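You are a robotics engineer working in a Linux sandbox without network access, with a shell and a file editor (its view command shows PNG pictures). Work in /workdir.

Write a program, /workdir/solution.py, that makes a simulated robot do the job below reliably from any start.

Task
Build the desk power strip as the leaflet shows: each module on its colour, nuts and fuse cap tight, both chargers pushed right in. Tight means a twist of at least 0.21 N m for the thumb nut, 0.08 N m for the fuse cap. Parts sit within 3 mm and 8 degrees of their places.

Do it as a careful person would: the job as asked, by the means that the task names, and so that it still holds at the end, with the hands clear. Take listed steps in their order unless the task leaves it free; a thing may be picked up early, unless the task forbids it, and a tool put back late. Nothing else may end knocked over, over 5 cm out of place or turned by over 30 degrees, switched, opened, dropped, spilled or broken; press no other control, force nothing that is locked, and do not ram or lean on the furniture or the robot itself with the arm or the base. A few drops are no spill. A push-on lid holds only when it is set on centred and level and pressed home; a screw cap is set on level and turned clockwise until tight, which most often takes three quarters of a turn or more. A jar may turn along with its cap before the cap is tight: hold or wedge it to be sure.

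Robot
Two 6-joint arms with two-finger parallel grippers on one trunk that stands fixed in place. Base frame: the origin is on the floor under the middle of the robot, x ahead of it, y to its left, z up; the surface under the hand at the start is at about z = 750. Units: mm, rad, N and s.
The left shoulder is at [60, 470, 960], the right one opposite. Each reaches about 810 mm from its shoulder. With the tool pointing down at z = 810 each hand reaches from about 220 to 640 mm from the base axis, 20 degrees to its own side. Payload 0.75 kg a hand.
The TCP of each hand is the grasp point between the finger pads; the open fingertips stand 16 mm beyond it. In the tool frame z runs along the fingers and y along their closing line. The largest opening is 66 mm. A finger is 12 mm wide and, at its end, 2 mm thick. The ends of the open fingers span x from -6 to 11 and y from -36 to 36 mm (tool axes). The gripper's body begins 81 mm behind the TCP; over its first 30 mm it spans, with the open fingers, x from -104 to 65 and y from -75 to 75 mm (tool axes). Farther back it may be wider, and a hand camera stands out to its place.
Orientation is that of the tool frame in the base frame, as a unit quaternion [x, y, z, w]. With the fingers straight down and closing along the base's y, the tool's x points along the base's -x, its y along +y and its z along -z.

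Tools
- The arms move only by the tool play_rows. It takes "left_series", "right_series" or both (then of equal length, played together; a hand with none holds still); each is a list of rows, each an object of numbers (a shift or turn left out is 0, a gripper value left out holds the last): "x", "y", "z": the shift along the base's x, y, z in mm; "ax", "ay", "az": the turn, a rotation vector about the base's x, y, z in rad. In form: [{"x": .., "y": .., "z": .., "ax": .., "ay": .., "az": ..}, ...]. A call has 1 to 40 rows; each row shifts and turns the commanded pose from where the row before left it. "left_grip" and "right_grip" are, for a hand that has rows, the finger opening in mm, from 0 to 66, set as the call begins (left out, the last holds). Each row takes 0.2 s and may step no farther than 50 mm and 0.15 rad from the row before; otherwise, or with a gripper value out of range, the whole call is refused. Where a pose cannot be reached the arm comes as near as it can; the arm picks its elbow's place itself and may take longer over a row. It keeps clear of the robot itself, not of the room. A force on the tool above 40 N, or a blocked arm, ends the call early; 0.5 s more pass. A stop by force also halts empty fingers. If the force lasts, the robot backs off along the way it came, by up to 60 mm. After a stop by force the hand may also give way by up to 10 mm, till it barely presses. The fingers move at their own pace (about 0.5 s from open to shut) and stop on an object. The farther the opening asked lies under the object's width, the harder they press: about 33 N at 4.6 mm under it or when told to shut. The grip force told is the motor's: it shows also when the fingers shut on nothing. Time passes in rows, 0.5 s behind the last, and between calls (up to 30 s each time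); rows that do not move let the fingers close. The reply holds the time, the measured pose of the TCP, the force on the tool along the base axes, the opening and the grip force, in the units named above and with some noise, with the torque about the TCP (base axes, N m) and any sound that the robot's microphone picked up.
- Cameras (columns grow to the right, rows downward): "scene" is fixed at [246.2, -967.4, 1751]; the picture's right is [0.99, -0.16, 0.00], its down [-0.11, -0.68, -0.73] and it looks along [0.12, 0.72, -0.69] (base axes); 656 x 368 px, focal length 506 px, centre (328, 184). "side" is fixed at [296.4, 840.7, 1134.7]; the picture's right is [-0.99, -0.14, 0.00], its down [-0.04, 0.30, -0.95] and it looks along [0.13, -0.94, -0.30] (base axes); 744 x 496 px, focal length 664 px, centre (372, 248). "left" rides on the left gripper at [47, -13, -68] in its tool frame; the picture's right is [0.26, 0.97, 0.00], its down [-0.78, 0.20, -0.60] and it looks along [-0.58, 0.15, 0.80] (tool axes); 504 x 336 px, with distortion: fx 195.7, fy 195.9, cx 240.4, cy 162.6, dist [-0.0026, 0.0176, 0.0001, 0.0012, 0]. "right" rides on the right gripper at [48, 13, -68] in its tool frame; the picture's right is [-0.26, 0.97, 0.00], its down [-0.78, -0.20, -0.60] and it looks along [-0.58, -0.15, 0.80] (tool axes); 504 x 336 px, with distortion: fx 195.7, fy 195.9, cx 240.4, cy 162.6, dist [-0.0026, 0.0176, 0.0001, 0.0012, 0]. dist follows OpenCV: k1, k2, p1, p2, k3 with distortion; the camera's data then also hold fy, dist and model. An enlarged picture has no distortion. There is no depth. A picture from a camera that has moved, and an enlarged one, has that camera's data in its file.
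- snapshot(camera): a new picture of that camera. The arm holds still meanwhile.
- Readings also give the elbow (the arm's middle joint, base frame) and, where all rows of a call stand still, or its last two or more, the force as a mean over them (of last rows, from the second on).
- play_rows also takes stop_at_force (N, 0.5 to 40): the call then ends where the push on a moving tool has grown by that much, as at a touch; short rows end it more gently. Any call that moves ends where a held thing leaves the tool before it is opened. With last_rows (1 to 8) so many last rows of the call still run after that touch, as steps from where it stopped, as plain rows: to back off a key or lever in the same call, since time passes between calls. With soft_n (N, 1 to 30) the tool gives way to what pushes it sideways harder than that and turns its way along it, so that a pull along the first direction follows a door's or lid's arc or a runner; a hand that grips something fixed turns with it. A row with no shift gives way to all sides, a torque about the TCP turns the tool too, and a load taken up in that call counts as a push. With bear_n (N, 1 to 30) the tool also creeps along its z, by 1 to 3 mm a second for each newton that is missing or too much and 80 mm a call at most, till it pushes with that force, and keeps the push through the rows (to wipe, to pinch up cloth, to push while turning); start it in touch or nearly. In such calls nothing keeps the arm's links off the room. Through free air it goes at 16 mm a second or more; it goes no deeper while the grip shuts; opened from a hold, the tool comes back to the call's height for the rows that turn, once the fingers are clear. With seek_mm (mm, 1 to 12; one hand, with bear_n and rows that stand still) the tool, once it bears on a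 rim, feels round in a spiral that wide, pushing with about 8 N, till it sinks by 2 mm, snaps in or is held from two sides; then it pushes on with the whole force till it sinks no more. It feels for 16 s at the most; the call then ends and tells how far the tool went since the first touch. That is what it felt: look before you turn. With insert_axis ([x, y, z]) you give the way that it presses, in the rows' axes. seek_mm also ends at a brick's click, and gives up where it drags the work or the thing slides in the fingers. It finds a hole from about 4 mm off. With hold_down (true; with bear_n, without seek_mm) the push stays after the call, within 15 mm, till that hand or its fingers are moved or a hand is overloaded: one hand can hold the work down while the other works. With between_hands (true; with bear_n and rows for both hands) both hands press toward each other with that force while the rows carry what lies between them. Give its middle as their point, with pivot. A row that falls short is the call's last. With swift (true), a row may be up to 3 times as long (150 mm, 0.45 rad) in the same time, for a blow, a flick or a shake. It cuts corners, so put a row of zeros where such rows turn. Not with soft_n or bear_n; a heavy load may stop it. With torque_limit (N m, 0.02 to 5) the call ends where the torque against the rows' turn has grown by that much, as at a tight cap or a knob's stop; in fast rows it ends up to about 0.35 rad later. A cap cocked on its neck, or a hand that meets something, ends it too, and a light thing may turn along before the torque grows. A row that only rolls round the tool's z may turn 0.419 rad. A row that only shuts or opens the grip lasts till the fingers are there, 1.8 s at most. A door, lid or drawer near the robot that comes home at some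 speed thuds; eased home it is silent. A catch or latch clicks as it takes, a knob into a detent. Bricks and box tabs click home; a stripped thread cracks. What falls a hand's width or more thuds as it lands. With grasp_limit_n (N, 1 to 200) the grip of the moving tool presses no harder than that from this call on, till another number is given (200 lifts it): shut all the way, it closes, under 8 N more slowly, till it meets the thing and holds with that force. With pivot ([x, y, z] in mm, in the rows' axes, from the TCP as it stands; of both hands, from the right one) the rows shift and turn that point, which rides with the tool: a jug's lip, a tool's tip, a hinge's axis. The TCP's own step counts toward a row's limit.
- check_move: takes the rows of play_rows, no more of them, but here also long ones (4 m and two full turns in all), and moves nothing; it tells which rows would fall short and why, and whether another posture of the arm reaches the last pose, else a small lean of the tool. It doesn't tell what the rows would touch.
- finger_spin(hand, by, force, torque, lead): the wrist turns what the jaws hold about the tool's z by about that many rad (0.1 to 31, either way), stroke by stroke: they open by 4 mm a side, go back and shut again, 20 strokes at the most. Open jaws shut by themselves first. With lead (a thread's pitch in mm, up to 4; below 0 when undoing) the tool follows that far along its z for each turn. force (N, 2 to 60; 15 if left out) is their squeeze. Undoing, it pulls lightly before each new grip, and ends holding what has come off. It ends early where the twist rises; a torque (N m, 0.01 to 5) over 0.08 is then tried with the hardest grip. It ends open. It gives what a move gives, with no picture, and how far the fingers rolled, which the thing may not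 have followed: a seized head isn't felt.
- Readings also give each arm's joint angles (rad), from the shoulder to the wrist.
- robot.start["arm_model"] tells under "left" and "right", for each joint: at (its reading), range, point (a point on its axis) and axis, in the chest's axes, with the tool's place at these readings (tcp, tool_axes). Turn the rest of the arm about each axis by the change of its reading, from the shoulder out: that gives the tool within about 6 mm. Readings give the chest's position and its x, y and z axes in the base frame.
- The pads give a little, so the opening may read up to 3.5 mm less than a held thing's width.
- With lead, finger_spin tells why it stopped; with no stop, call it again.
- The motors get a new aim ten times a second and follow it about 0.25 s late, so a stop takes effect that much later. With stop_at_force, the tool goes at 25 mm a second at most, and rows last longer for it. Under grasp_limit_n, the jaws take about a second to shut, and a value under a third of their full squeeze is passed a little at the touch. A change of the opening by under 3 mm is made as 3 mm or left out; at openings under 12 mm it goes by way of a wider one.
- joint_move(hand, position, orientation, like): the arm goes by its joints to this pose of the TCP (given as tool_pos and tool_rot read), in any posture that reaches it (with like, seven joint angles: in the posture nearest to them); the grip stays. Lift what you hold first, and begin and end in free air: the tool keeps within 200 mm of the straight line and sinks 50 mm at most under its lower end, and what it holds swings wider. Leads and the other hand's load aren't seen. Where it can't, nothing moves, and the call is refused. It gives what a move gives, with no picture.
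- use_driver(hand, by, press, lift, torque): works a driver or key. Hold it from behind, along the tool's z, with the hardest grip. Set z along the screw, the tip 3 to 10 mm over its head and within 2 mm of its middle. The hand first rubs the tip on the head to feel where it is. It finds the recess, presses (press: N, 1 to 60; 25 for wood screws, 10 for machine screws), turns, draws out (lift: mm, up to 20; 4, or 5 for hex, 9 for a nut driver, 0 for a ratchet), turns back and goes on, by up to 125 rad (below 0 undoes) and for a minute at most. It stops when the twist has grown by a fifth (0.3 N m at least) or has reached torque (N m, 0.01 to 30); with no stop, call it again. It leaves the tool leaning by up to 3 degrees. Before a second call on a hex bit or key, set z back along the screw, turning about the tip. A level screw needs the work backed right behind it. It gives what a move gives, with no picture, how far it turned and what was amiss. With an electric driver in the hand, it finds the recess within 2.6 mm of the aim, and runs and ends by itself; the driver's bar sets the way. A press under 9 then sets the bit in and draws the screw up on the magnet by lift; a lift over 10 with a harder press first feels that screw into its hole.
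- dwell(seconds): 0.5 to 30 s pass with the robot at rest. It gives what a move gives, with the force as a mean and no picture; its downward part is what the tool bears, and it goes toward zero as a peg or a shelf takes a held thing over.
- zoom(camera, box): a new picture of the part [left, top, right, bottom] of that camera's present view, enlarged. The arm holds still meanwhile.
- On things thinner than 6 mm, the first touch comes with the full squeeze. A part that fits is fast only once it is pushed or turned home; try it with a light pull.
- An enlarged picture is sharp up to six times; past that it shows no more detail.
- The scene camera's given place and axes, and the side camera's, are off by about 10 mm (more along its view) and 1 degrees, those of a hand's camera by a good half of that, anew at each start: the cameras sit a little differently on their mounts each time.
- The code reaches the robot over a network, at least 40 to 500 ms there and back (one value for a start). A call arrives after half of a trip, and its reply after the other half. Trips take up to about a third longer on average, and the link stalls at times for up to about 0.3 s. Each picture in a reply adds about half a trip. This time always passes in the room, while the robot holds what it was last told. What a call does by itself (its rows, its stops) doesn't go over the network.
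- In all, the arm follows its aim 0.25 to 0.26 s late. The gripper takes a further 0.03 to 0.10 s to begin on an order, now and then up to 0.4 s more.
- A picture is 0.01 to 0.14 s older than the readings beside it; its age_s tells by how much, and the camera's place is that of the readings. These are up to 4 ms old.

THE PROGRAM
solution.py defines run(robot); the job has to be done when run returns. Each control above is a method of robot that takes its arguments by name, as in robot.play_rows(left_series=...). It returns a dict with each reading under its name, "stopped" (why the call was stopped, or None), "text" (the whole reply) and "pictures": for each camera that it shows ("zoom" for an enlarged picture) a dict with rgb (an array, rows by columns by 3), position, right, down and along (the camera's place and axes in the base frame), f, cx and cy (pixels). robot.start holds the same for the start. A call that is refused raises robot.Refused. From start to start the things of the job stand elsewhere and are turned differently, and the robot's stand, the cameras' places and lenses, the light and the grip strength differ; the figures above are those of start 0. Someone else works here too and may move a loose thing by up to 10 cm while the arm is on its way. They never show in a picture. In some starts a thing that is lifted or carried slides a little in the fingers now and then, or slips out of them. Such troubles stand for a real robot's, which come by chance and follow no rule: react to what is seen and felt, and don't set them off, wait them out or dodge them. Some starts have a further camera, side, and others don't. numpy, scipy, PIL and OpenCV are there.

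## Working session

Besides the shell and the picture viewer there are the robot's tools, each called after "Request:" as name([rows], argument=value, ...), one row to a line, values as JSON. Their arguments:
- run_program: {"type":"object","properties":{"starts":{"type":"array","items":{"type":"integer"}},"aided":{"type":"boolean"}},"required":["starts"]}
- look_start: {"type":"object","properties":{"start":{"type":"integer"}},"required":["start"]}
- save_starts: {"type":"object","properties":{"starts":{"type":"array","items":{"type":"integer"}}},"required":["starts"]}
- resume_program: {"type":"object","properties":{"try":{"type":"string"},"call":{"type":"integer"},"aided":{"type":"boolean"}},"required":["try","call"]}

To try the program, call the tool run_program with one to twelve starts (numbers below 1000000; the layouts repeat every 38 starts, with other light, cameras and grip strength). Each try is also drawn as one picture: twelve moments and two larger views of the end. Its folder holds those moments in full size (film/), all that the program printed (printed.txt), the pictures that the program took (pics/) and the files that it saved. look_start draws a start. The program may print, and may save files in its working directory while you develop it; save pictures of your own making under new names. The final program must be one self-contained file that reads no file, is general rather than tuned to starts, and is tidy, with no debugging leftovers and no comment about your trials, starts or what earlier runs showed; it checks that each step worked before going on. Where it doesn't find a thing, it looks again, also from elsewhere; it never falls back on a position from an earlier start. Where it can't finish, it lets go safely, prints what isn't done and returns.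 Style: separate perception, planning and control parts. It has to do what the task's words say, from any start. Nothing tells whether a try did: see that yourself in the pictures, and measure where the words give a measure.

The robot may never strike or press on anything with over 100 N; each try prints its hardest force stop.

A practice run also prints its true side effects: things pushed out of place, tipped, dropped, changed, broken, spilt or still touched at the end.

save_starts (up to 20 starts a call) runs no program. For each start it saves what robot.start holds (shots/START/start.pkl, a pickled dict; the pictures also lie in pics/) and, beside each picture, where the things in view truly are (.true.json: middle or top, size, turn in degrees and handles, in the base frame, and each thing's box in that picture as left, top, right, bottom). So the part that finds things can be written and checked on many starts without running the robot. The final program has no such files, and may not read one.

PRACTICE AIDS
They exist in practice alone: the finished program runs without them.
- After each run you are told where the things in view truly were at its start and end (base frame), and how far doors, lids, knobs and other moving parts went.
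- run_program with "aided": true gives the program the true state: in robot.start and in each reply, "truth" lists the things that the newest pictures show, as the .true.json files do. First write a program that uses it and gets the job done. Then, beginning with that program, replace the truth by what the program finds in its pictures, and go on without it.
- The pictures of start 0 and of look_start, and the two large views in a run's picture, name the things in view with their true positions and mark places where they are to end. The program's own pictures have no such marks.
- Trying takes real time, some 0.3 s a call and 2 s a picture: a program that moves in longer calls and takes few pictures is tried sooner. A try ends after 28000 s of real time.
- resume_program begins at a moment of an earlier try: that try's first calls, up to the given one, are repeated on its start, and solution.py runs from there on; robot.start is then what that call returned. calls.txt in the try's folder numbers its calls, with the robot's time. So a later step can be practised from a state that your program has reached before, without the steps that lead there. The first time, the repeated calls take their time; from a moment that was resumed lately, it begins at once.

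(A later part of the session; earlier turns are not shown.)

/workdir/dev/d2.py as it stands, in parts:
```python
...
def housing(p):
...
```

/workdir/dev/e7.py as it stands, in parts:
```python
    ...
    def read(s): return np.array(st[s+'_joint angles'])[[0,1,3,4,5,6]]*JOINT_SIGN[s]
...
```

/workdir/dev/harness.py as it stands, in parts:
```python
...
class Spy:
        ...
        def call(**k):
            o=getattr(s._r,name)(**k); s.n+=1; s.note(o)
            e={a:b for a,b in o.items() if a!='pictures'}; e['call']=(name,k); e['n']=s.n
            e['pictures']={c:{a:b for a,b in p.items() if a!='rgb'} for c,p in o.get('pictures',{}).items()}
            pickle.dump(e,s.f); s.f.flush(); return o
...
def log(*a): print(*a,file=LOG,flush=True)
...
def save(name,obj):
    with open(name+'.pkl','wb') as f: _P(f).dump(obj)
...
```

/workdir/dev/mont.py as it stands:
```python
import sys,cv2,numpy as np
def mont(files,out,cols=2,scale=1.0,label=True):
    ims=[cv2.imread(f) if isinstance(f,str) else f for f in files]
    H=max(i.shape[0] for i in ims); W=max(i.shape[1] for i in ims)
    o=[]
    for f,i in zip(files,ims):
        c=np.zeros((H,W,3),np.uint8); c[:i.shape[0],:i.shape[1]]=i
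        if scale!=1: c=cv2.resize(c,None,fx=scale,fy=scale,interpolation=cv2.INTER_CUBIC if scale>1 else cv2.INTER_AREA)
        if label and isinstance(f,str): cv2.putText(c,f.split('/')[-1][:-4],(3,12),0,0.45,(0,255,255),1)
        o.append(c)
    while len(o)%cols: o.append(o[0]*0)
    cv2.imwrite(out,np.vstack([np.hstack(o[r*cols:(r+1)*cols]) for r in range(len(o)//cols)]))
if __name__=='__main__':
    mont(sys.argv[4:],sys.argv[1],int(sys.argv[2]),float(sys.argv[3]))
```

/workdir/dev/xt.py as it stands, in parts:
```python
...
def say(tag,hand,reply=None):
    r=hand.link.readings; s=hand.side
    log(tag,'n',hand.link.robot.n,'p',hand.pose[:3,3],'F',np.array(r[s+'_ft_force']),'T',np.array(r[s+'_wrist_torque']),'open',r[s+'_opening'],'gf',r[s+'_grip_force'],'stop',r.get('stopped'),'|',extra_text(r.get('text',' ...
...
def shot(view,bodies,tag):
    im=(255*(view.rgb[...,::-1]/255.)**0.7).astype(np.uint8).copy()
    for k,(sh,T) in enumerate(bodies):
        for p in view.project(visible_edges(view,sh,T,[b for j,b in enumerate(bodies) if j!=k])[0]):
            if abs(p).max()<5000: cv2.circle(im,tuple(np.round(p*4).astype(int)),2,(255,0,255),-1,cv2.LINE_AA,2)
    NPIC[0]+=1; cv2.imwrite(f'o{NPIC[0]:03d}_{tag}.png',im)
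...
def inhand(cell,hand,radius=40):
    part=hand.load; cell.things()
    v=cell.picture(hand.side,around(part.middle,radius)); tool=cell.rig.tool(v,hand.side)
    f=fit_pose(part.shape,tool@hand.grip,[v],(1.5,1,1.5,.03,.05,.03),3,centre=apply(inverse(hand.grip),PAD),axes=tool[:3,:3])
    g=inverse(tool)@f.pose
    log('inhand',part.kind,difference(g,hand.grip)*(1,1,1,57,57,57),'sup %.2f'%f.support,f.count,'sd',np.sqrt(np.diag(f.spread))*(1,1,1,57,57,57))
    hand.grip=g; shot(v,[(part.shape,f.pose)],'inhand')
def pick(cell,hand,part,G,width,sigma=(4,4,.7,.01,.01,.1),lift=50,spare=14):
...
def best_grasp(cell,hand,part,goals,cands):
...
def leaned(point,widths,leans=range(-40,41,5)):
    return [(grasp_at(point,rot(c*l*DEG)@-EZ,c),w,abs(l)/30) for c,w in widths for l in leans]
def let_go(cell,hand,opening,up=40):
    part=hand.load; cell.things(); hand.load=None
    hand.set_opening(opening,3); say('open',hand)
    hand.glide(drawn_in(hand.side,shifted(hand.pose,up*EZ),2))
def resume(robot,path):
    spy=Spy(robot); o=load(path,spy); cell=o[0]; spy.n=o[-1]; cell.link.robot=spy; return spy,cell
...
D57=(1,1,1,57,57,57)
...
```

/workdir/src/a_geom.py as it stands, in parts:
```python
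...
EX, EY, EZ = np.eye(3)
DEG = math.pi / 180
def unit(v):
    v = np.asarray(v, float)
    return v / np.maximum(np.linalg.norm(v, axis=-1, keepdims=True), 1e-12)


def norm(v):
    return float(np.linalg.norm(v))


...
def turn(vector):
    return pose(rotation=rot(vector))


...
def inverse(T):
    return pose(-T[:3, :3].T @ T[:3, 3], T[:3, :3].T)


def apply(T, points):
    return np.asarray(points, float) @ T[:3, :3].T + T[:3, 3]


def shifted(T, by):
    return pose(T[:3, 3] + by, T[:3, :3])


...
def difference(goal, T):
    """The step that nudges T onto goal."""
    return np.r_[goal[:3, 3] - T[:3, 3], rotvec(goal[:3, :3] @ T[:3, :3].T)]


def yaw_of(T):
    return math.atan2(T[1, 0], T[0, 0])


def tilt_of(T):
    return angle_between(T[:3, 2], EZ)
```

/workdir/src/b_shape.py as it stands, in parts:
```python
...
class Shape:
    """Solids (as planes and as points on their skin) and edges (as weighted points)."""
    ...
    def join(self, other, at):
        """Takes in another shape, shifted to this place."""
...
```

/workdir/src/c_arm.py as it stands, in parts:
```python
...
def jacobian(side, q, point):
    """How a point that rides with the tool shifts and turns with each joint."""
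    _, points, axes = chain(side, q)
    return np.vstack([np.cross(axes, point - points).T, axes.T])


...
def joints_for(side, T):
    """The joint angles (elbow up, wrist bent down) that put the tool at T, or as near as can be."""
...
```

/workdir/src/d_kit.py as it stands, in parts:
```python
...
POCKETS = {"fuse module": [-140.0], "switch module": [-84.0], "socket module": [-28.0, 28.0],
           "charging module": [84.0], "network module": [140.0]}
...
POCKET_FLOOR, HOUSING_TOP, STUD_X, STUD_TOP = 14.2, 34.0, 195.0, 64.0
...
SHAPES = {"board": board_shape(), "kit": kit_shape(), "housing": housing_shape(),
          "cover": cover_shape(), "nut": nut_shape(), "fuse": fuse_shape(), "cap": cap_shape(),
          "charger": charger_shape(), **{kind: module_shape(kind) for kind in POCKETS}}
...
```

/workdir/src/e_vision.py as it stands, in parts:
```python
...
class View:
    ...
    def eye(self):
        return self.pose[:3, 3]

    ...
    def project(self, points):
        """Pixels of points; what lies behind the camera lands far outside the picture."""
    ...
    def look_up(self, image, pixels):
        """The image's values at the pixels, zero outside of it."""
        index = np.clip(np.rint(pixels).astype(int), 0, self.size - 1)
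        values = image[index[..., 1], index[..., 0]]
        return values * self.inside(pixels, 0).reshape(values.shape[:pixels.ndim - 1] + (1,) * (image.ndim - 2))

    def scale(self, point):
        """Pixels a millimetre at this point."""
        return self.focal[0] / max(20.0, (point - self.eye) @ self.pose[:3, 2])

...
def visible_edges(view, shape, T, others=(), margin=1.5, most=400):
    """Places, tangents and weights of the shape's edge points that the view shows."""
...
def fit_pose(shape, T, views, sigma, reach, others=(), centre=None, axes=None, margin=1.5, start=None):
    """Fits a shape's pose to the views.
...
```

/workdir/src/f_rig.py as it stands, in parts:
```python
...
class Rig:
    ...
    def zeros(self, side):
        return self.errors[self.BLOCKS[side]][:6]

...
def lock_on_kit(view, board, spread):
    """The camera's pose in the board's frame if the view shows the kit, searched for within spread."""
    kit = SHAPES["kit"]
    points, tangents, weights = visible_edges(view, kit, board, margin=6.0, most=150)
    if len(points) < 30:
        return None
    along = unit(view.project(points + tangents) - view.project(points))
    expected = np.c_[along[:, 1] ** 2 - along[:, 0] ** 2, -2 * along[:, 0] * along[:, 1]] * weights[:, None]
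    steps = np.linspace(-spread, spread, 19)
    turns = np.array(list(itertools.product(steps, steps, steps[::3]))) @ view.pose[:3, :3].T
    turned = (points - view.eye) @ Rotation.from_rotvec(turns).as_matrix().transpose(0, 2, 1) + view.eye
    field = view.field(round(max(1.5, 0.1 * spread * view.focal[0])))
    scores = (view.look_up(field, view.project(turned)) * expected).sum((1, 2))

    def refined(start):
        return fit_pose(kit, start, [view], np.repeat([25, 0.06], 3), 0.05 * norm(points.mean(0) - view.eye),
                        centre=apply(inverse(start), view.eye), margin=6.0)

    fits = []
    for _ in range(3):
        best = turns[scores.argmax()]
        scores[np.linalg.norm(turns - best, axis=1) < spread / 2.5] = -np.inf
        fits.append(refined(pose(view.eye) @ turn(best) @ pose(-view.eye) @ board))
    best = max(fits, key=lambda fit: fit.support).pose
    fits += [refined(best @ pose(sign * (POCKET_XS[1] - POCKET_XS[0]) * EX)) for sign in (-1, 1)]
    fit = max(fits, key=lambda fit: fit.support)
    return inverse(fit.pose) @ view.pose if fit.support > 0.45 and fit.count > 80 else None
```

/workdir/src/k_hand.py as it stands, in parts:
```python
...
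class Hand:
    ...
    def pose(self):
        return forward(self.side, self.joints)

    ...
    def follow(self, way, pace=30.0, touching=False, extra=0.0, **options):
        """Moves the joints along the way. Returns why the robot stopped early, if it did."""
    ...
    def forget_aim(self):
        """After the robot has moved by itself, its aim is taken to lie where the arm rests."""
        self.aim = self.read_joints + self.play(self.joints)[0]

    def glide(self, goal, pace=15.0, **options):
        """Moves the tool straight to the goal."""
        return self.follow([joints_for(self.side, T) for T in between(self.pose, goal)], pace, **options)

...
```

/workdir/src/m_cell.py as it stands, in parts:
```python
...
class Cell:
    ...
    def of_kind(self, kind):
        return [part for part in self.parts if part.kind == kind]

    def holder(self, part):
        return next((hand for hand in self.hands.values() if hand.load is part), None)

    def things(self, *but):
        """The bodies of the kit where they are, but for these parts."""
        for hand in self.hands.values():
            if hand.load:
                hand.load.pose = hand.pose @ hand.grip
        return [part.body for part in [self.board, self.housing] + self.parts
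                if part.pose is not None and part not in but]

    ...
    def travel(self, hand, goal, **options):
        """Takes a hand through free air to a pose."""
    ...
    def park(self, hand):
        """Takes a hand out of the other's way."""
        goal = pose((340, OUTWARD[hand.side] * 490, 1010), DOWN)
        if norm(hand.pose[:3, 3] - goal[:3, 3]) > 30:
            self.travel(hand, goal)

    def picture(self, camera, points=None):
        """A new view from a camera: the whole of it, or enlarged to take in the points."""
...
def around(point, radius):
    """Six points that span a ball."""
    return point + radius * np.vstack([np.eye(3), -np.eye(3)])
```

```bash
cd /workdir; cat dev/lib.py dev/harness.py dev/xt.py dev/x3.py dev/build.py; ls runs shots/0 shots/0/*
```

```text
import glob,json,pickle,os,sys,time
for _f in sorted(glob.glob('/workdir/src/[a-y]_*.py')): exec(compile(open(_f).read(),_f,'exec'))
from mont import mont
np.set_printoptions(suppress=True,linewidth=200,precision=2)
def load_picture(f):
    j=json.load(open(f[:-4]+'.json')); j['rgb']=cv2.imread(f)[...,::-1].copy(); return j
def things(i):
    th=[]
    for f in sorted(glob.glob(f'/workdir/shots/{i%38}/pics/*.true.json')):
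        for t in json.load(open(f))['things']:
            if 'tilt' in t and all(t['centre']!=u['centre'] for u in th): th.append(t)
    return th
def overlay(view,bodies,z=2,robot=False,gamma=0.7,others=True):
    im=cv2.resize((255*(view.rgb[...,::-1]/255.)**gamma).astype(np.uint8),None,fx=z,fy=z,interpolation=cv2.INTER_CUBIC)
    def dots(P,c):
        for p in (view.project(P)+0.5)*z-0.5:
            if abs(p).max()<5000: cv2.circle(im,tuple(np.round(p*4).astype(int)),3,c,-1,cv2.LINE_AA,2)
    for k,(sh,T) in enumerate(bodies):
        dots(visible_edges(view,sh,T,[b for j,b in enumerate(bodies) if j!=k and others])[0],(255,0,255))
    if robot:
        for sh,T in view.robot: dots(apply(T,sh.skin[np.abs(sh.normals).sum(1)==0]),(0,255,255))
    return im
exec(open('/workdir/dev/harness.py').read().replace("LOG=open('dev.txt','a')","LOG=sys.stdout"))
def calls(run):
    f=open(run+'/log.pkl','rb'); out=[]
    while True:
        try: out.append(pickle.load(f))
        except Exception: return out


# ---- development harness
import pickle,os,sys,time,traceback
np.set_printoptions(suppress=True,linewidth=200,precision=2)
class Spy:
    def __init__(s,robot):
        s._r=robot; s.start=robot.start; s.Refused=robot.Refused; s.n=0; s.pics=0; s.f=open('log.pkl','ab'); s.truth={}; s.last=None; s.note(robot.start)
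    def note(s,o):
        if o.get('truth'): s.last=o['truth']
    def __getattr__(s,name):
        if name.startswith('_'): raise AttributeError(name)
        def call(**k):
            o=getattr(s._r,name)(**k); s.n+=1; s.note(o)
            e={a:b for a,b in o.items() if a!='pictures'}; e['call']=(name,k); e['n']=s.n
            e['pictures']={c:{a:b for a,b in p.items() if a!='rgb'} for c,p in o.get('pictures',{}).items()}
            pickle.dump(e,s.f); s.f.flush(); return o
        return call
LOG=open('dev.txt','a')
def log(*a): print(*a,file=LOG,flush=True)
class _P(pickle.Pickler):
    def persistent_id(s,o):
        if isinstance(o,Spy): return 'robot'
        if isinstance(o,Shape):
            for k,v in ALLSHAPES.items():
                if v is o: return k
            raise KeyError('shape')
        if isinstance(o,type) and o.__name__ in CLASSES and o is globals().get(o.__name__): return 'class '+o.__name__
    def reducer_override(s,o):
        if isinstance(o,View): o.__dict__.pop('smooth',None)
        return NotImplemented
class _U(pickle.Unpickler):
    def persistent_load(s,k): return s.robot if k=='robot' else globals()[k[6:]] if k.startswith('class ') else ALLSHAPES[k]
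CLASSES={k for k,v in list(globals().items()) if isinstance(v,type) and v.__module__==Cell.__module__}
ALLSHAPES={**SHAPES,'f-':FINGERS[-1],'f+':FINGERS[1],'pl':PALMS['left'],'pr':PALMS['right'],'link':LINK,'trunk':TRUNK[0],'fl':FEET['left'][0],'fr':FEET['right'][0]}
def save(name,obj):
    with open(name+'.pkl','wb') as f: _P(f).dump(obj)
def load(path,robot=None):
    u=_U(open(path,'rb')); u.robot=robot; return u.load()


# ---- helpers for mechanics tests
import glob,json
KINDS={'cover frame':'cover','thumb nut':'nut','phone charger':'charger','fuse cap':'cap'}
def true_things(i):
    th=[]
    for f in sorted(glob.glob(f'/workdir/shots/{i%38}/pics/*.true.json')):
        for t in json.load(open(f))['things']:
            if 'tilt' in t and all(t['centre']!=u['centre'] for u in th): th.append(t)
    return th
def seed(cell,i):
    th=true_things(i); h=[t for t in th if t['name']=='strip housing'][0]
    off=apply(cell.housing.pose,(-3.5,0,0))[:2]-h['centre'][:2]
    for t in th:
        k=KINDS.get(t['name'],t['name'])
        if k in SHAPES and k not in('board','housing'):
            sh=SHAPES[k]; R=about_z(t['yaw']*DEG)
            if t['tilt']>45: R=R@about_y(90*DEG)
            c=np.r_[t['centre'][:2]+off,t['centre'][2]]
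            cell.parts.append(Part(k,pose(c-R@sh.centre,R)))
    cell.explored=True
PAD=np.array([3.3,0,11.0])
def grasp_at(point,approach,closing,pad=PAD):
    z,y=unit(approach),unit(closing); R=np.c_[np.cross(y,z),y,z]
    return pose(np.array(point,float)-R@pad,R)
def say(tag,hand,reply=None):
    r=hand.link.readings; s=hand.side
    log(tag,'n',hand.link.robot.n,'p',hand.pose[:3,3],'F',np.array(r[s+'_ft_force']),'T',np.array(r[s+'_wrist_torque']),'open',r[s+'_opening'],'gf',r[s+'_grip_force'],'stop',r.get('stopped'),'|',extra_text(r.get('text','')))
def extra_text(t):
    return ' / '.join(l for l in t.split('\n') if l and not l.startswith(('left_','right_','time_s','chest','left joints','right joints')))
NPIC=[0]
def shot(view,bodies,tag):
    im=(255*(view.rgb[...,::-1]/255.)**0.7).astype(np.uint8).copy()
    for k,(sh,T) in enumerate(bodies):
        for p in view.project(visible_edges(view,sh,T,[b for j,b in enumerate(bodies) if j!=k])[0]):
            if abs(p).max()<5000: cv2.circle(im,tuple(np.round(p*4).astype(int)),2,(255,0,255),-1,cv2.LINE_AA,2)
    NPIC[0]+=1; cv2.imwrite(f'o{NPIC[0]:03d}_{tag}.png',im)
def refit(cell,hand,part,sigma,reach,radius=45,tag='fit'):
    v=cell.picture(hand.side,around(part.middle,radius))
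    f=fit_pose(part.shape,part.pose,[v],sigma,reach,cell.things(part))
    log(tag,part.kind,'moved',difference(f.pose,part.pose)*(1,1,1,57,57,57),'sup %.2f'%f.support,f.count)
    part.pose=f.pose; shot(v,[part.body],tag); return v
def inhand(cell,hand,radius=40):
    part=hand.load; cell.things()
    v=cell.picture(hand.side,around(part.middle,radius)); tool=cell.rig.tool(v,hand.side)
    f=fit_pose(part.shape,tool@hand.grip,[v],(1.5,1,1.5,.03,.05,.03),3,centre=apply(inverse(hand.grip),PAD),axes=tool[:3,:3])
    g=inverse(tool)@f.pose
    log('inhand',part.kind,difference(g,hand.grip)*(1,1,1,57,57,57),'sup %.2f'%f.support,f.count,'sd',np.sqrt(np.diag(f.spread))*(1,1,1,57,57,57))
    hand.grip=g; shot(v,[(part.shape,f.pose)],'inhand')
def pick(cell,hand,part,G,width,sigma=(4,4,.7,.01,.01,.1),lift=50,spare=14):
    hand.set_opening(min(66,width+spare))
    cell.travel(hand,shifted(part.pose@G,45*EZ)); say('above',hand)
    refit(cell,hand,part,sigma,5,max(45,min(part.shape.radius+12,120)))
    hand.glide(shifted(part.pose@G,15*EZ))
    hand.glide(part.pose@G,8); say('at',hand); log('  err',difference(part.pose@G,hand.pose)*(1,1,1,57,57,57))
    hand.set_opening(0,3); say('shut',hand)
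    hand.load=part; hand.grip=inverse(hand.pose)@part.pose
    hand.glide(shifted(hand.pose,lift*EZ)); say('lifted',hand)
    inhand(cell,hand,max(40,min(part.shape.radius+8,120)))
def best_grasp(cell,hand,part,goals,cands):
    out=[]
    for G,w,cost in cands:
        for goal in goals:
            qs=[reachable(hand.side,T@G,4) for T in (part.pose,shifted(part.pose,50*EZ),goal,shifted(goal,45*EZ))]
            if all(q is not None for q in qs): out.append((cost+0.05*sum(abs(q[5]) for q in qs),len(out),G,w,goal))
    for c,_,G,w,goal in sorted(out):
        if all(clearance(gripper_bodies(hand.side,T@G,w+10),cell.obstacles(hand,part))>1.5 for T in (part.pose,goal)): return G,w,goal
    raise Trouble('no grasp')
def leaned(point,widths,leans=range(-40,41,5)):
    return [(grasp_at(point,rot(c*l*DEG)@-EZ,c),w,abs(l)/30) for c,w in widths for l in leans]
def let_go(cell,hand,opening,up=40):
    part=hand.load; cell.things(); hand.load=None
    hand.set_opening(opening,3); say('open',hand)
    hand.glide(drawn_in(hand.side,shifted(hand.pose,up*EZ),2))
def resume(robot,path):
    spy=Spy(robot); o=load(path,spy); cell=o[0]; spy.n=o[-1]; cell.link.robot=spy; return spy,cell
def put_module(cell,hand,part,x,push):
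    seat=cell.housing.pose@pose((x,0,POCKET_FLOOR))
    G,w,goal=best_grasp(cell,hand,part,[seat,seat@turn(EZ*math.pi)],leaned((0,0,28),[(EX,35),(-EX,35),(EY,38),(-EY,38)]))
    log('==',part.kind,hand.side,'w',w,'lean',180-tilt_of(G)/DEG)
    pick(cell,hand,part,G,w,sigma=(4,4,2,.15,.15,.1) if part.kind[0]=='n' else (4,4,.7,.01,.01,.1))
    cell.travel(hand,shifted(goal,45*EZ)@inverse(hand.grip))
    inhand(cell,hand)
    v=cell.picture(hand.side,around(goal[:3,3]+20*EZ,70))
    f=fit_pose(cell.housing.shape,cell.housing.pose,[v],(1.5,1.5,1,.002,.002,.002),3,cell.things(cell.housing),centre=(x,0,30))
    log('housing',difference(f.pose,cell.housing.pose)*(1,1,1,57,57,57),f.support,f.count); shot(v,[(cell.housing.shape,f.pose),part.body],'housing')
    goal=f.pose@inverse(cell.housing.pose)@goal
    for h in (28,21,10,0):
        hand.glide(shifted(goal,h*EZ)@inverse(hand.grip),6,touching=h<20); say(f'h{h}',hand); log('   part',difference(hand.pose@hand.grip,goal)*(1,1,1,57,57,57))
    for k in range(push):
        hand.link.call('play_rows',**{hand.side+'_series':[{'z':-2.0}]*2+[{'z':0}]*2}); say('push',hand); log('   part',difference(hand.pose@hand.grip,goal)*(1,1,1,57,57,57))
    if push: hand.link.call('play_rows',**{hand.side+'_series':[{'z':2.0*push}]*2}); say('back',hand)
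    inhand(cell,hand); log('   part',difference(hand.pose@hand.grip,goal)*(1,1,1,57,57,57))
    let_go(cell,hand,w+8)
    refit(cell,hand,part,(2,2,2,.02,.02,.02),3); log('   final',difference(part.pose,goal)*(1,1,1,57,57,57))
def across(cell,part,x):
    L,R=cell.hands['left'],cell.hands['right']
    spots=[flat_pose(300,-60,BOARD_Z,a*DEG) for a in (0,90,180,270)]
    G,w,goal=best_grasp(cell,L,part,spots,leaned((0,0,27),[(EX,35),(-EX,35),(EY,38),(-EY,38)]))
    pick(cell,L,part,G,w)
    cell.travel(L,shifted(goal,30*EZ)@inverse(L.grip)); inhand(cell,L)
    for h in (12,0): L.glide(shifted(goal,h*EZ)@inverse(L.grip),6,touching=h<5); log('   part',difference(L.pose@L.grip,goal)*(1,1,1,57,57,57))
    let_go(cell,L,w+10); part.pose=goal; cell.park(L)
    put_module(cell,R,part,x,0); cell.park(R)
D57=(1,1,1,57,57,57)
def nutfit(cell,hand,nut):
    v=cell.picture(hand.side,around(nut.middle,30))
    f=fit_pose(nut.shape,nut.pose,[v],(1,1,1.5,.01,.01,.01),3,cell.things(nut,cell.board)); nut.pose=pose(f.pose[:3,3]); shot(v,[nut.body],'nut')
    log('   nut',apply(inverse(cell.housing.pose),nut.pose[:3,3]),'sup %.2f'%f.support,'tool in nut',hand.pose[:3,3]-nut.pose[:3,3])
def rolled(T,a,pitch=0): return shifted(T@turn(EZ*a),-EZ*a*pitch/2/math.pi)
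def arc(side,T,a,pitch=0): return [joints_for(side,rolled(T,s,pitch)) for s in np.linspace(0,a,int(abs(a)/0.1)+2)[1:]]
def rehouse(cell,views,x=0):
    H=cell.housing.pose; on=[p for p in cell.parts if p.pose is not None and not cell.holder(p) and abs(apply(inverse(H),p.middle)[1])<25 and abs(apply(inverse(H),p.middle)[0])<215]
    sh=Shape(); sh.join(SHAPES['housing'],np.zeros(3)); sh.join(SHAPES['cover'],34*EZ)
    f=fit_pose(sh,H,views,(8,8,.5,.001,.001,.03),12,centre=(x,0,30)); log('rehouse',difference(f.pose,H)*D57,f.support,f.count)
    for p in on: p.pose=f.pose@inverse(H)@p.pose
    cell.housing.pose=f.pose
def meeting(cell,giver,taker,shape,Gg,Gt,wg,wt):
    a,b=Gg[:3,2],Gt[:3,2]; u=unit(a-b); v=a+b if norm(a+b)>0.1 else Gg[:3,0]; v=unit(v-u*(u@v)); out=[]
    for x,z,phi,psi in itertools.product((330,400,470),(900,980),range(0,360,15),(0,)):
        U=-OUTWARD[giver.side]*EY; V=about_y(phi*DEG)@-EZ
        T=pose((x,0,z),np.c_[U,V,np.cross(U,V)]@np.c_[u,v,np.cross(u,v)].T)@pose(-shape.centre)
        qs=[reachable(giver.side,T@Gg,20),reachable(taker.side,T@Gt,20),reachable(giver.side,T@Gg@pose(-50*EZ),20),reachable(taker.side,T@Gt@pose(-50*EZ),20)]
        if all(q is not None for q in qs): out.append((sum(abs(q[3])+.3*abs(q[5])+abs(q[4]-1.2) for q in qs),len(out),T,qs))
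    for c,_,T,qs in sorted(out):
        A,B=arm_bodies(giver.side,qs[0],wg+10),arm_bodies(taker.side,qs[1],wt+10)
        cl=clearance(A,B),clearance(A+B,cell.room('left')[:4]+cell.things(giver.load))
        if cl[0]>1 and cl[1]>15: log('meet',T[:3,3],qs[0],qs[1],cl); return T
    raise Trouble('no meeting %d'%len(out))
def hand_over(cell,giver,taker,Gt,wt,spare=12):
    part=giver.load; T=meeting(cell,giver,taker,part.shape,inverse(giver.grip),Gt,giver.opening,wt)
    cell.travel(giver,T@inverse(giver.grip)); cell.things()
    taker.set_opening(wt+spare); cell.travel(taker,part.pose@Gt@pose(-45*EZ)); inhand(cell,giver,35)
    for back in (18,0):
        cell.things(); v=cell.picture(taker.side,around(part.middle,35)); cell.things()
        f=fit_pose(part.shape,part.pose,[v],(2,2,2,.02,.02,.02),4); log('taker sees',difference(f.pose,part.pose)*D57,f.support,f.count); shot(v,[(part.shape,f.pose)],'taker')
        taker.glide(f.pose@Gt@pose(-back*EZ),6); say('near',taker); log('  err',difference(f.pose@Gt,taker.pose)*D57)
    shot(cell.picture('side',around(part.middle,120)),[],'side')
    w=giver.opening; taker.set_opening(0,3); say('shut',taker); giver.set_opening(w+12,3); say('open',giver)
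    giver.load=None; taker.load=part; taker.grip=inverse(taker.pose)@f.pose
    giver.glide(giver.pose@pose(-45*EZ)); inhand(cell,taker,35); cell.park(giver)
def run(robot):
    spy,cell=resume(robot,'/workdir/runs/025_start12/s.pkl')
    L,R=cell.hands['left'],cell.hands['right']; H=cell.housing.pose
    try:
        L.link.call('play_rows',left_series=[{'z':20}]*2); L.forget_aim(); cell.park(L)
        for k,x in enumerate((28,-28)):
            ch=cell.of_kind('charger')[k]; H=cell.housing.pose
            seat=H@pose((x,0,48-14))
            G,w,goal=best_grasp(cell,R,ch,[seat,seat@turn(EZ*math.pi)],leaned((0,0,44),[(EY,36),(-EY,36)],(-30,-25,-15,15,25,30)))
            log('== lean',180-tilt_of(G)/DEG)
            pick(cell,R,ch,G,w,sigma=(3,3,1,.02,.02,.05))
            cell.travel(R,shifted(goal,40*EZ)@inverse(R.grip)); inhand(cell,R,40)
            v=cell.picture('right',around(goal[:3,3]+14*EZ,55)); rehouse(cell,[v],x); goal=cell.housing.pose@inverse(H)@goal; H=cell.housing.pose
            mod=cell.of_kind('socket module')[1-k]; mod.pose=H@pose((x,0,POCKET_FLOOR))
            f=fit_pose(mod.shape,mod.pose,[v],(.6,.6,.4,.002,.002,.015),2,cell.things(mod)); log('module',difference(f.pose,mod.pose)*D57,f.support); goal=f.pose@inverse(mod.pose)@goal; mod.pose=f.pose
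            shot(v,cell.things(cell.board),'sock')
            goal=shifted(goal,k*np.array((1.6,1.2,0)))
            for h in (28,21,17): R.glide(shifted(goal,h*EZ)@inverse(R.grip),5); log('   part',difference(R.pose@R.grip,goal)*D57)
            shot(cell.picture('right',around(goal[:3,3]+20*EZ,30)),[],'over')
            save(f's{k}',(cell,goal,spy.n)); print(spy.n)
            if k:
                R.link.call('play_rows',right_series=[{'z':0}]*4,bear_n=8,seek_mm=4,insert_axis=[0,0,-1]); say('seek',R); log('   part',difference(R.pose@R.grip,goal)*D57); log(R.link.readings['text'][-400:])
            for n in range(10):
                R.link.call('play_rows',right_series=[{'z':-3.5}]+[{'z':0}]*2); say('push',R); log('   part',difference(R.pose@R.grip,goal)*D57)
                if R.link.readings['stopped'] or R.reading('ft_force')[2]>33: break
            R.forget_aim(); shot(cell.picture('right',around(goal[:3,3]+20*EZ,30)),[],'in')
            R.link.call('play_rows',right_series=[{'z':12}]); R.forget_aim(); let_go(cell,R,48)
            shot(cell.picture('side',around(goal[:3,3]+20*EZ,60)),[],'side')
    except Trouble as e: log('TROUBLE',e)
    save('s',(cell,spy.n))
import glob,sys
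src=''.join(open(f).read() for f in sorted(glob.glob('/workdir/src/[a-y]_*.py')))
extra=[open('/workdir/dev/'+f).read() for f in sys.argv[1:]] or [open('/workdir/src/z_run.py').read()]
open('/workdir/solution.py','w').write(src+''.join(extra))
shots/0/start.pkl

runs:
003_start1
004_start1
005_start1
006_start0
006_start8
007_start0
007_start18
008_start0
008_start12
008_start18
008_start29
008_start7
008_start8
009_start0
009_start8
010_start8
011_start12
011_start8
012_start8
013_start0
014_start12
014_start8
015_start8
016_start12
016_start16
016_start37
016_start5
017_start12
018_start12
019_start12
020_start12
021_start12
022_start12
023_start12
024_start12
025_start12
026_start12

shots/0:
pics
start.pkl

shots/0/pics:
000_left.json
000_left.png
000_left.true.json
000_right.json
000_right.png
000_right.true.json
000_scene.json
000_scene.png
000_scene.true.json
000_side.json
000_side.png
000_side.true.json
```

View /workdir/start0/pics/000_scene.png

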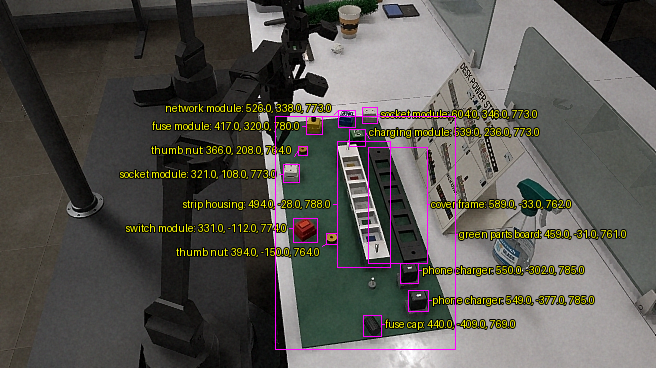

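```bash
cd /workdir; cat >> src/e_vision.py <<'EOF'


def edge_directions(view, points, tangents, weights):
    """What the view's field holds where these edge points lie on edges, weighted to a sum of one."""
    along = unit(view.project(points + 0.5 * tangents) - view.project(points))
    doubled = np.c_[along[:, 1] ** 2 - along[:, 0] ** 2, -2 * along[:, 0] * along[:, 1]]
    return doubled * weights[:, None] / weights.sum()


def promising(shape, starts, shifts, views, step, others=(), count=3):
    """Of the start poses, each shifted in all these ways, the few whose edges fit the views best."""
    scores = np.zeros((len(starts), len(shifts)))
    for view in views:
        blur = 0.45 * step * view.scale(apply(starts[0], shape.centre))
        field = view.field(max(1.0, 1.4 ** round(math.log(blur, 1.4))))
        for k, T in enumerate(starts):
            points, tangents, weights = visible_edges(view, shape, T, others, most=max(70, int(shape.radius)))
            if len(points) > 8:
                found = view.look_up(field, view.project(points + shifts[:, None]))
                scores[k] += (found * edge_directions(view, points, tangents, weights)).sum((1, 2))
    best = []
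    for _ in range(count):
        k, n = np.unravel_index(scores.argmax(), scores.shape)
        best.append(shifted(starts[k], shifts[n]))
        alike = [norm(difference(T, starts[k])[3:]) * shape.radius < 3 * step for T in starts]
        scores[np.ix_(alike, np.linalg.norm(shifts - shifts[n], axis=1) < 1.6 * step)] = -np.inf
    return best


def steps_within(spread, step):
    count = int(spread / step)
    return np.arange(-count, count + 1) * step


def track(shape, T, views, sigma, spread, sweep, others=(), centre=None, axes=np.eye(3)):
    """Fits a shape that may have slid in the plane of the first two axes.

    It may have gone by spread along them and turned by sweep about the third. A fit that lies
    away from T has to be clearly the better one.
    """
    centre = shape.centre if centre is None else centre
    point, step = apply(T, centre), max(1.5, spread / 7)
    angles = steps_within(sweep, max(sweep / 4, 1.5 * step / shape.radius))
    starts = [pose(point) @ turn(angle * axes[:, 2]) @ pose(-point) @ T for angle in angles]
    shifts = np.array(list(itertools.product(steps_within(spread, step), repeat=2))) @ axes[:, :2].T
    fits = [fit_pose(shape, start, views, sigma, 1.5 * step, others, centre, axes)
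            for start in [T] + promising(shape, starts, shifts, views, step, others, 2)]
    return fits[int(np.argmax([fit.support for fit in fits] + np.array([0.03, 0, 0])))]
EOF
python3 - <<'EOF'
import re
p='/workdir/src/f_rig.py'; s=open(p).read()
s=s.replace("""    along = unit(view.project(points + tangents) - view.project(points))
    expected = np.c_[along[:, 1] ** 2 - along[:, 0] ** 2, -2 * along[:, 0] * along[:, 1]] * weights[:, None]
""","""    expected = edge_directions(view, points, tangents, weights)
""")
open(p,'w').write(s)
p='/workdir/dev/harness.py'; s=open(p).read()
s=s.replace("            raise KeyError('shape')\n","")
open(p,'w').write(s)
EOF
cat > dev/x3.py <<'EOF'
K=np.array([50,340,280,10,50,10.])
def assembly(cell):
    sh=Shape()
    for k,at in [('housing',(0,0,0)),('cover',(0,0,34)),('nut',(-195,0,46)),('cap',(-140,0,49))]+[(k,(x,0,POCKET_FLOOR)) for k in POCKETS for x in POCKETS[k]]: sh.join(SHAPES[k],np.array(at,float))
    return sh
def rehouse(cell,sh,views,x,others):
    H=cell.housing.pose; on=[p for p in cell.parts if p.pose is not None and not cell.holder(p) and abs(apply(inverse(H),p.middle)[1])<25 and abs(apply(inverse(H),p.middle)[0])<215]
    t=time.process_time(); f=track(sh,H,views,(2,2,.7,.002,.002,.01),14,.05,others,centre=(x,0,46)); log('rehouse',apply(f.pose,(x,0,46))-apply(H,(x,0,46)),(yaw_of(f.pose)-yaw_of(H))/DEG,f.support,f.count,time.process_time()-t)
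    for p in on: p.pose=f.pose@inverse(H)@p.pose
    cell.housing.pose=f.pose; shot(views[0],[(sh,f.pose)]+others,'house')
def press(hand,T,point,F):
    q=joints_for(hand.side,T)
    return hand.follow([q],3,touching=True,extra=jacobian(hand.side,q,point)[:3].T@(-F*EZ)/1000/K)
def run(robot):
    spy,cell=resume(robot,'/workdir/runs/025_start12/s.pkl')
    L,R=cell.hands['left'],cell.hands['right']; sh=assembly(cell)
    try:
        L.link.call('play_rows',left_series=[{'z':20}]*2); L.forget_aim(); cell.park(L); done=[]
        for k,x in enumerate((28,-28)):
            ch=cell.of_kind('charger')[k]; H=cell.housing.pose
            seat=H@pose((x,0,48.2-14))
            G,w,goal=best_grasp(cell,R,ch,[seat,seat@turn(EZ*math.pi)],leaned((0,0,44),[(EY,36),(-EY,36)],(-30,-25,-15,15,25,30) if k==0 else (-45,45,-35,35)))
            log('== lean',180-tilt_of(G)/DEG); rel=inverse(H)@goal
            pick(cell,R,ch,G,w,sigma=(3,3,1,.02,.02,.05))
            cell.travel(R,shifted(goal,60*EZ)@inverse(R.grip)); inhand(cell,R,40)
            for h in (32,22,17):
                cell.things(); v=cell.picture('right',around(goal[:3,3]+14*EZ,65)); cell.things(); rehouse(cell,sh,[v],x,[ch.body]+done); goal=cell.housing.pose@rel
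                R.glide(shifted(goal,h*EZ)@inverse(R.grip),5); log('   part',difference(R.pose@R.grip,goal)*D57)
            shot(cell.picture('right',around(goal[:3,3]+20*EZ,30)),[],'over'); shot(cell.picture('side',around(goal[:3,3]+20*EZ,40)),[],'side')
            log('q',R.joints)
            for h in (13,10,7):
                R.glide(shifted(goal,h*EZ)@inverse(R.grip),5,touching=True); say('down',R); log('   part',difference(R.pose@R.grip,goal)*D57)
            if difference(R.pose@R.grip,goal)[2]>12:
                R.link.call('play_rows',right_series=[{'z':0}]*4,bear_n=8,seek_mm=4,insert_axis=[0,0,-1]); say('seek',R); log('   part',difference(R.pose@R.grip,goal)*D57); R.forget_aim()
            for F in (5,10,15,20,25,30):
                T=R.pose; st=press(R,T,goal[:3,3],F); R.link.call('play_rows',right_series=[{'z':0}]*2); say(f'push {F}',R); log('   part',difference(R.pose@R.grip,goal)*D57)
                if st: break
            R.follow([R.joints],3); say('relaxed',R); log('   part',difference(R.pose@R.grip,goal)*D57)
            shot(cell.picture('right',around(goal[:3,3]+20*EZ,30)),[],'in')
            let_go(cell,R,48); ch.pose=goal; done=[ch.body]
            shot(cell.picture('side',around(goal[:3,3]+20*EZ,40)),[],'side')
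    except Trouble as e: log('TROUBLE',e)
    save('s',(cell,spy.n))
EOF
python3 dev/build.py harness.py xt.py x3.py && python3 -c "import solution"
```

```text
(no output)
```

Request:
resume_program(try="025_start12", call=474)

```text
start 12: the program ran to its end; ended at 1122 s after 80 calls; force stops 0; side effects: none; picture: runs/027_start12/film.png
truly, at the start (base frame, mm): strip housing middle [444.0, 45.0, 788.0], turned -91.0 degrees; fuse module middle [436.0, 319.0, 780.0], turned -45.0 degrees; switch module middle [256.0, -2.0, 774.0], turned -40.0 degrees; socket module middle [493.0, 408.0, 773.0], turned 141.0 degrees; socket module middle [248.0, 130.0, 773.0], turned 123.0 degrees; charging module middle [526.0, 305.0, 773.0], turned 43.0 degrees; network module middle [419.0, 448.0, 772.0], turned -20.0 degrees; cover frame middle [538.0, 39.0, 762.0], turned -91.0 degrees; fuse middle [412.0, -228.0, 772.0], turned -91.0 degrees; thumb nut middle [263.0, 203.0, 764.0], turned 120.0 degrees; phone charger middle [497.0, -230.0, 785.0], turned -91.0 degrees; thumb nut middle [384.0, -24.0, 764.0], turned -91.0 degrees; phone charger middle [495.0, -305.0, 785.0], turned -91.0 degrees; fuse cap middle [409.0, -320.0, 769.0], turned 129.0 degrees; green parts board middle [408.0, 42.0, 761.0], turned -91.0 degrees
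truly, at the end (base frame, mm): strip housing middle [433.0, 43.0, 788.0], turned -91.0 degrees; fuse module middle [436.0, 180.0, 794.0], turned -91.0 degrees; switch module middle [434.0, 124.0, 788.0], turned -91.0 degrees; socket module middle [433.0, 68.0, 787.0], turned 89.0 degrees; socket module middle [432.0, 11.0, 787.0], turned 89.0 degrees; charging module middle [432.0, -44.0, 787.0], turned 89.0 degrees; network module middle [431.0, -100.0, 787.0], turned -91.0 degrees; cover frame middle [433.0, 40.0, 796.0], turned -91.0 degrees; thumb nut middle [436.0, 235.0, 810.0], turned 170.0 degrees; phone charger middle [432.0, 11.0, 818.0], turned 89.0 degrees; thumb nut middle [384.0, -25.0, 764.0], turned -91.0 degrees; phone charger middle [431.0, 68.0, 819.0], turned -91.0 degrees; fuse cap middle [436.0, 180.0, 823.0], turned 139.0 degrees; green parts board middle [409.0, 42.0, 761.0], turned -91.0 degrees; leaflet middle [744.0, 99.0, 883.0], turned -88.0 degrees; spray bottle middle [764.0, -231.0, 850.0], turned -71.0 degrees
```

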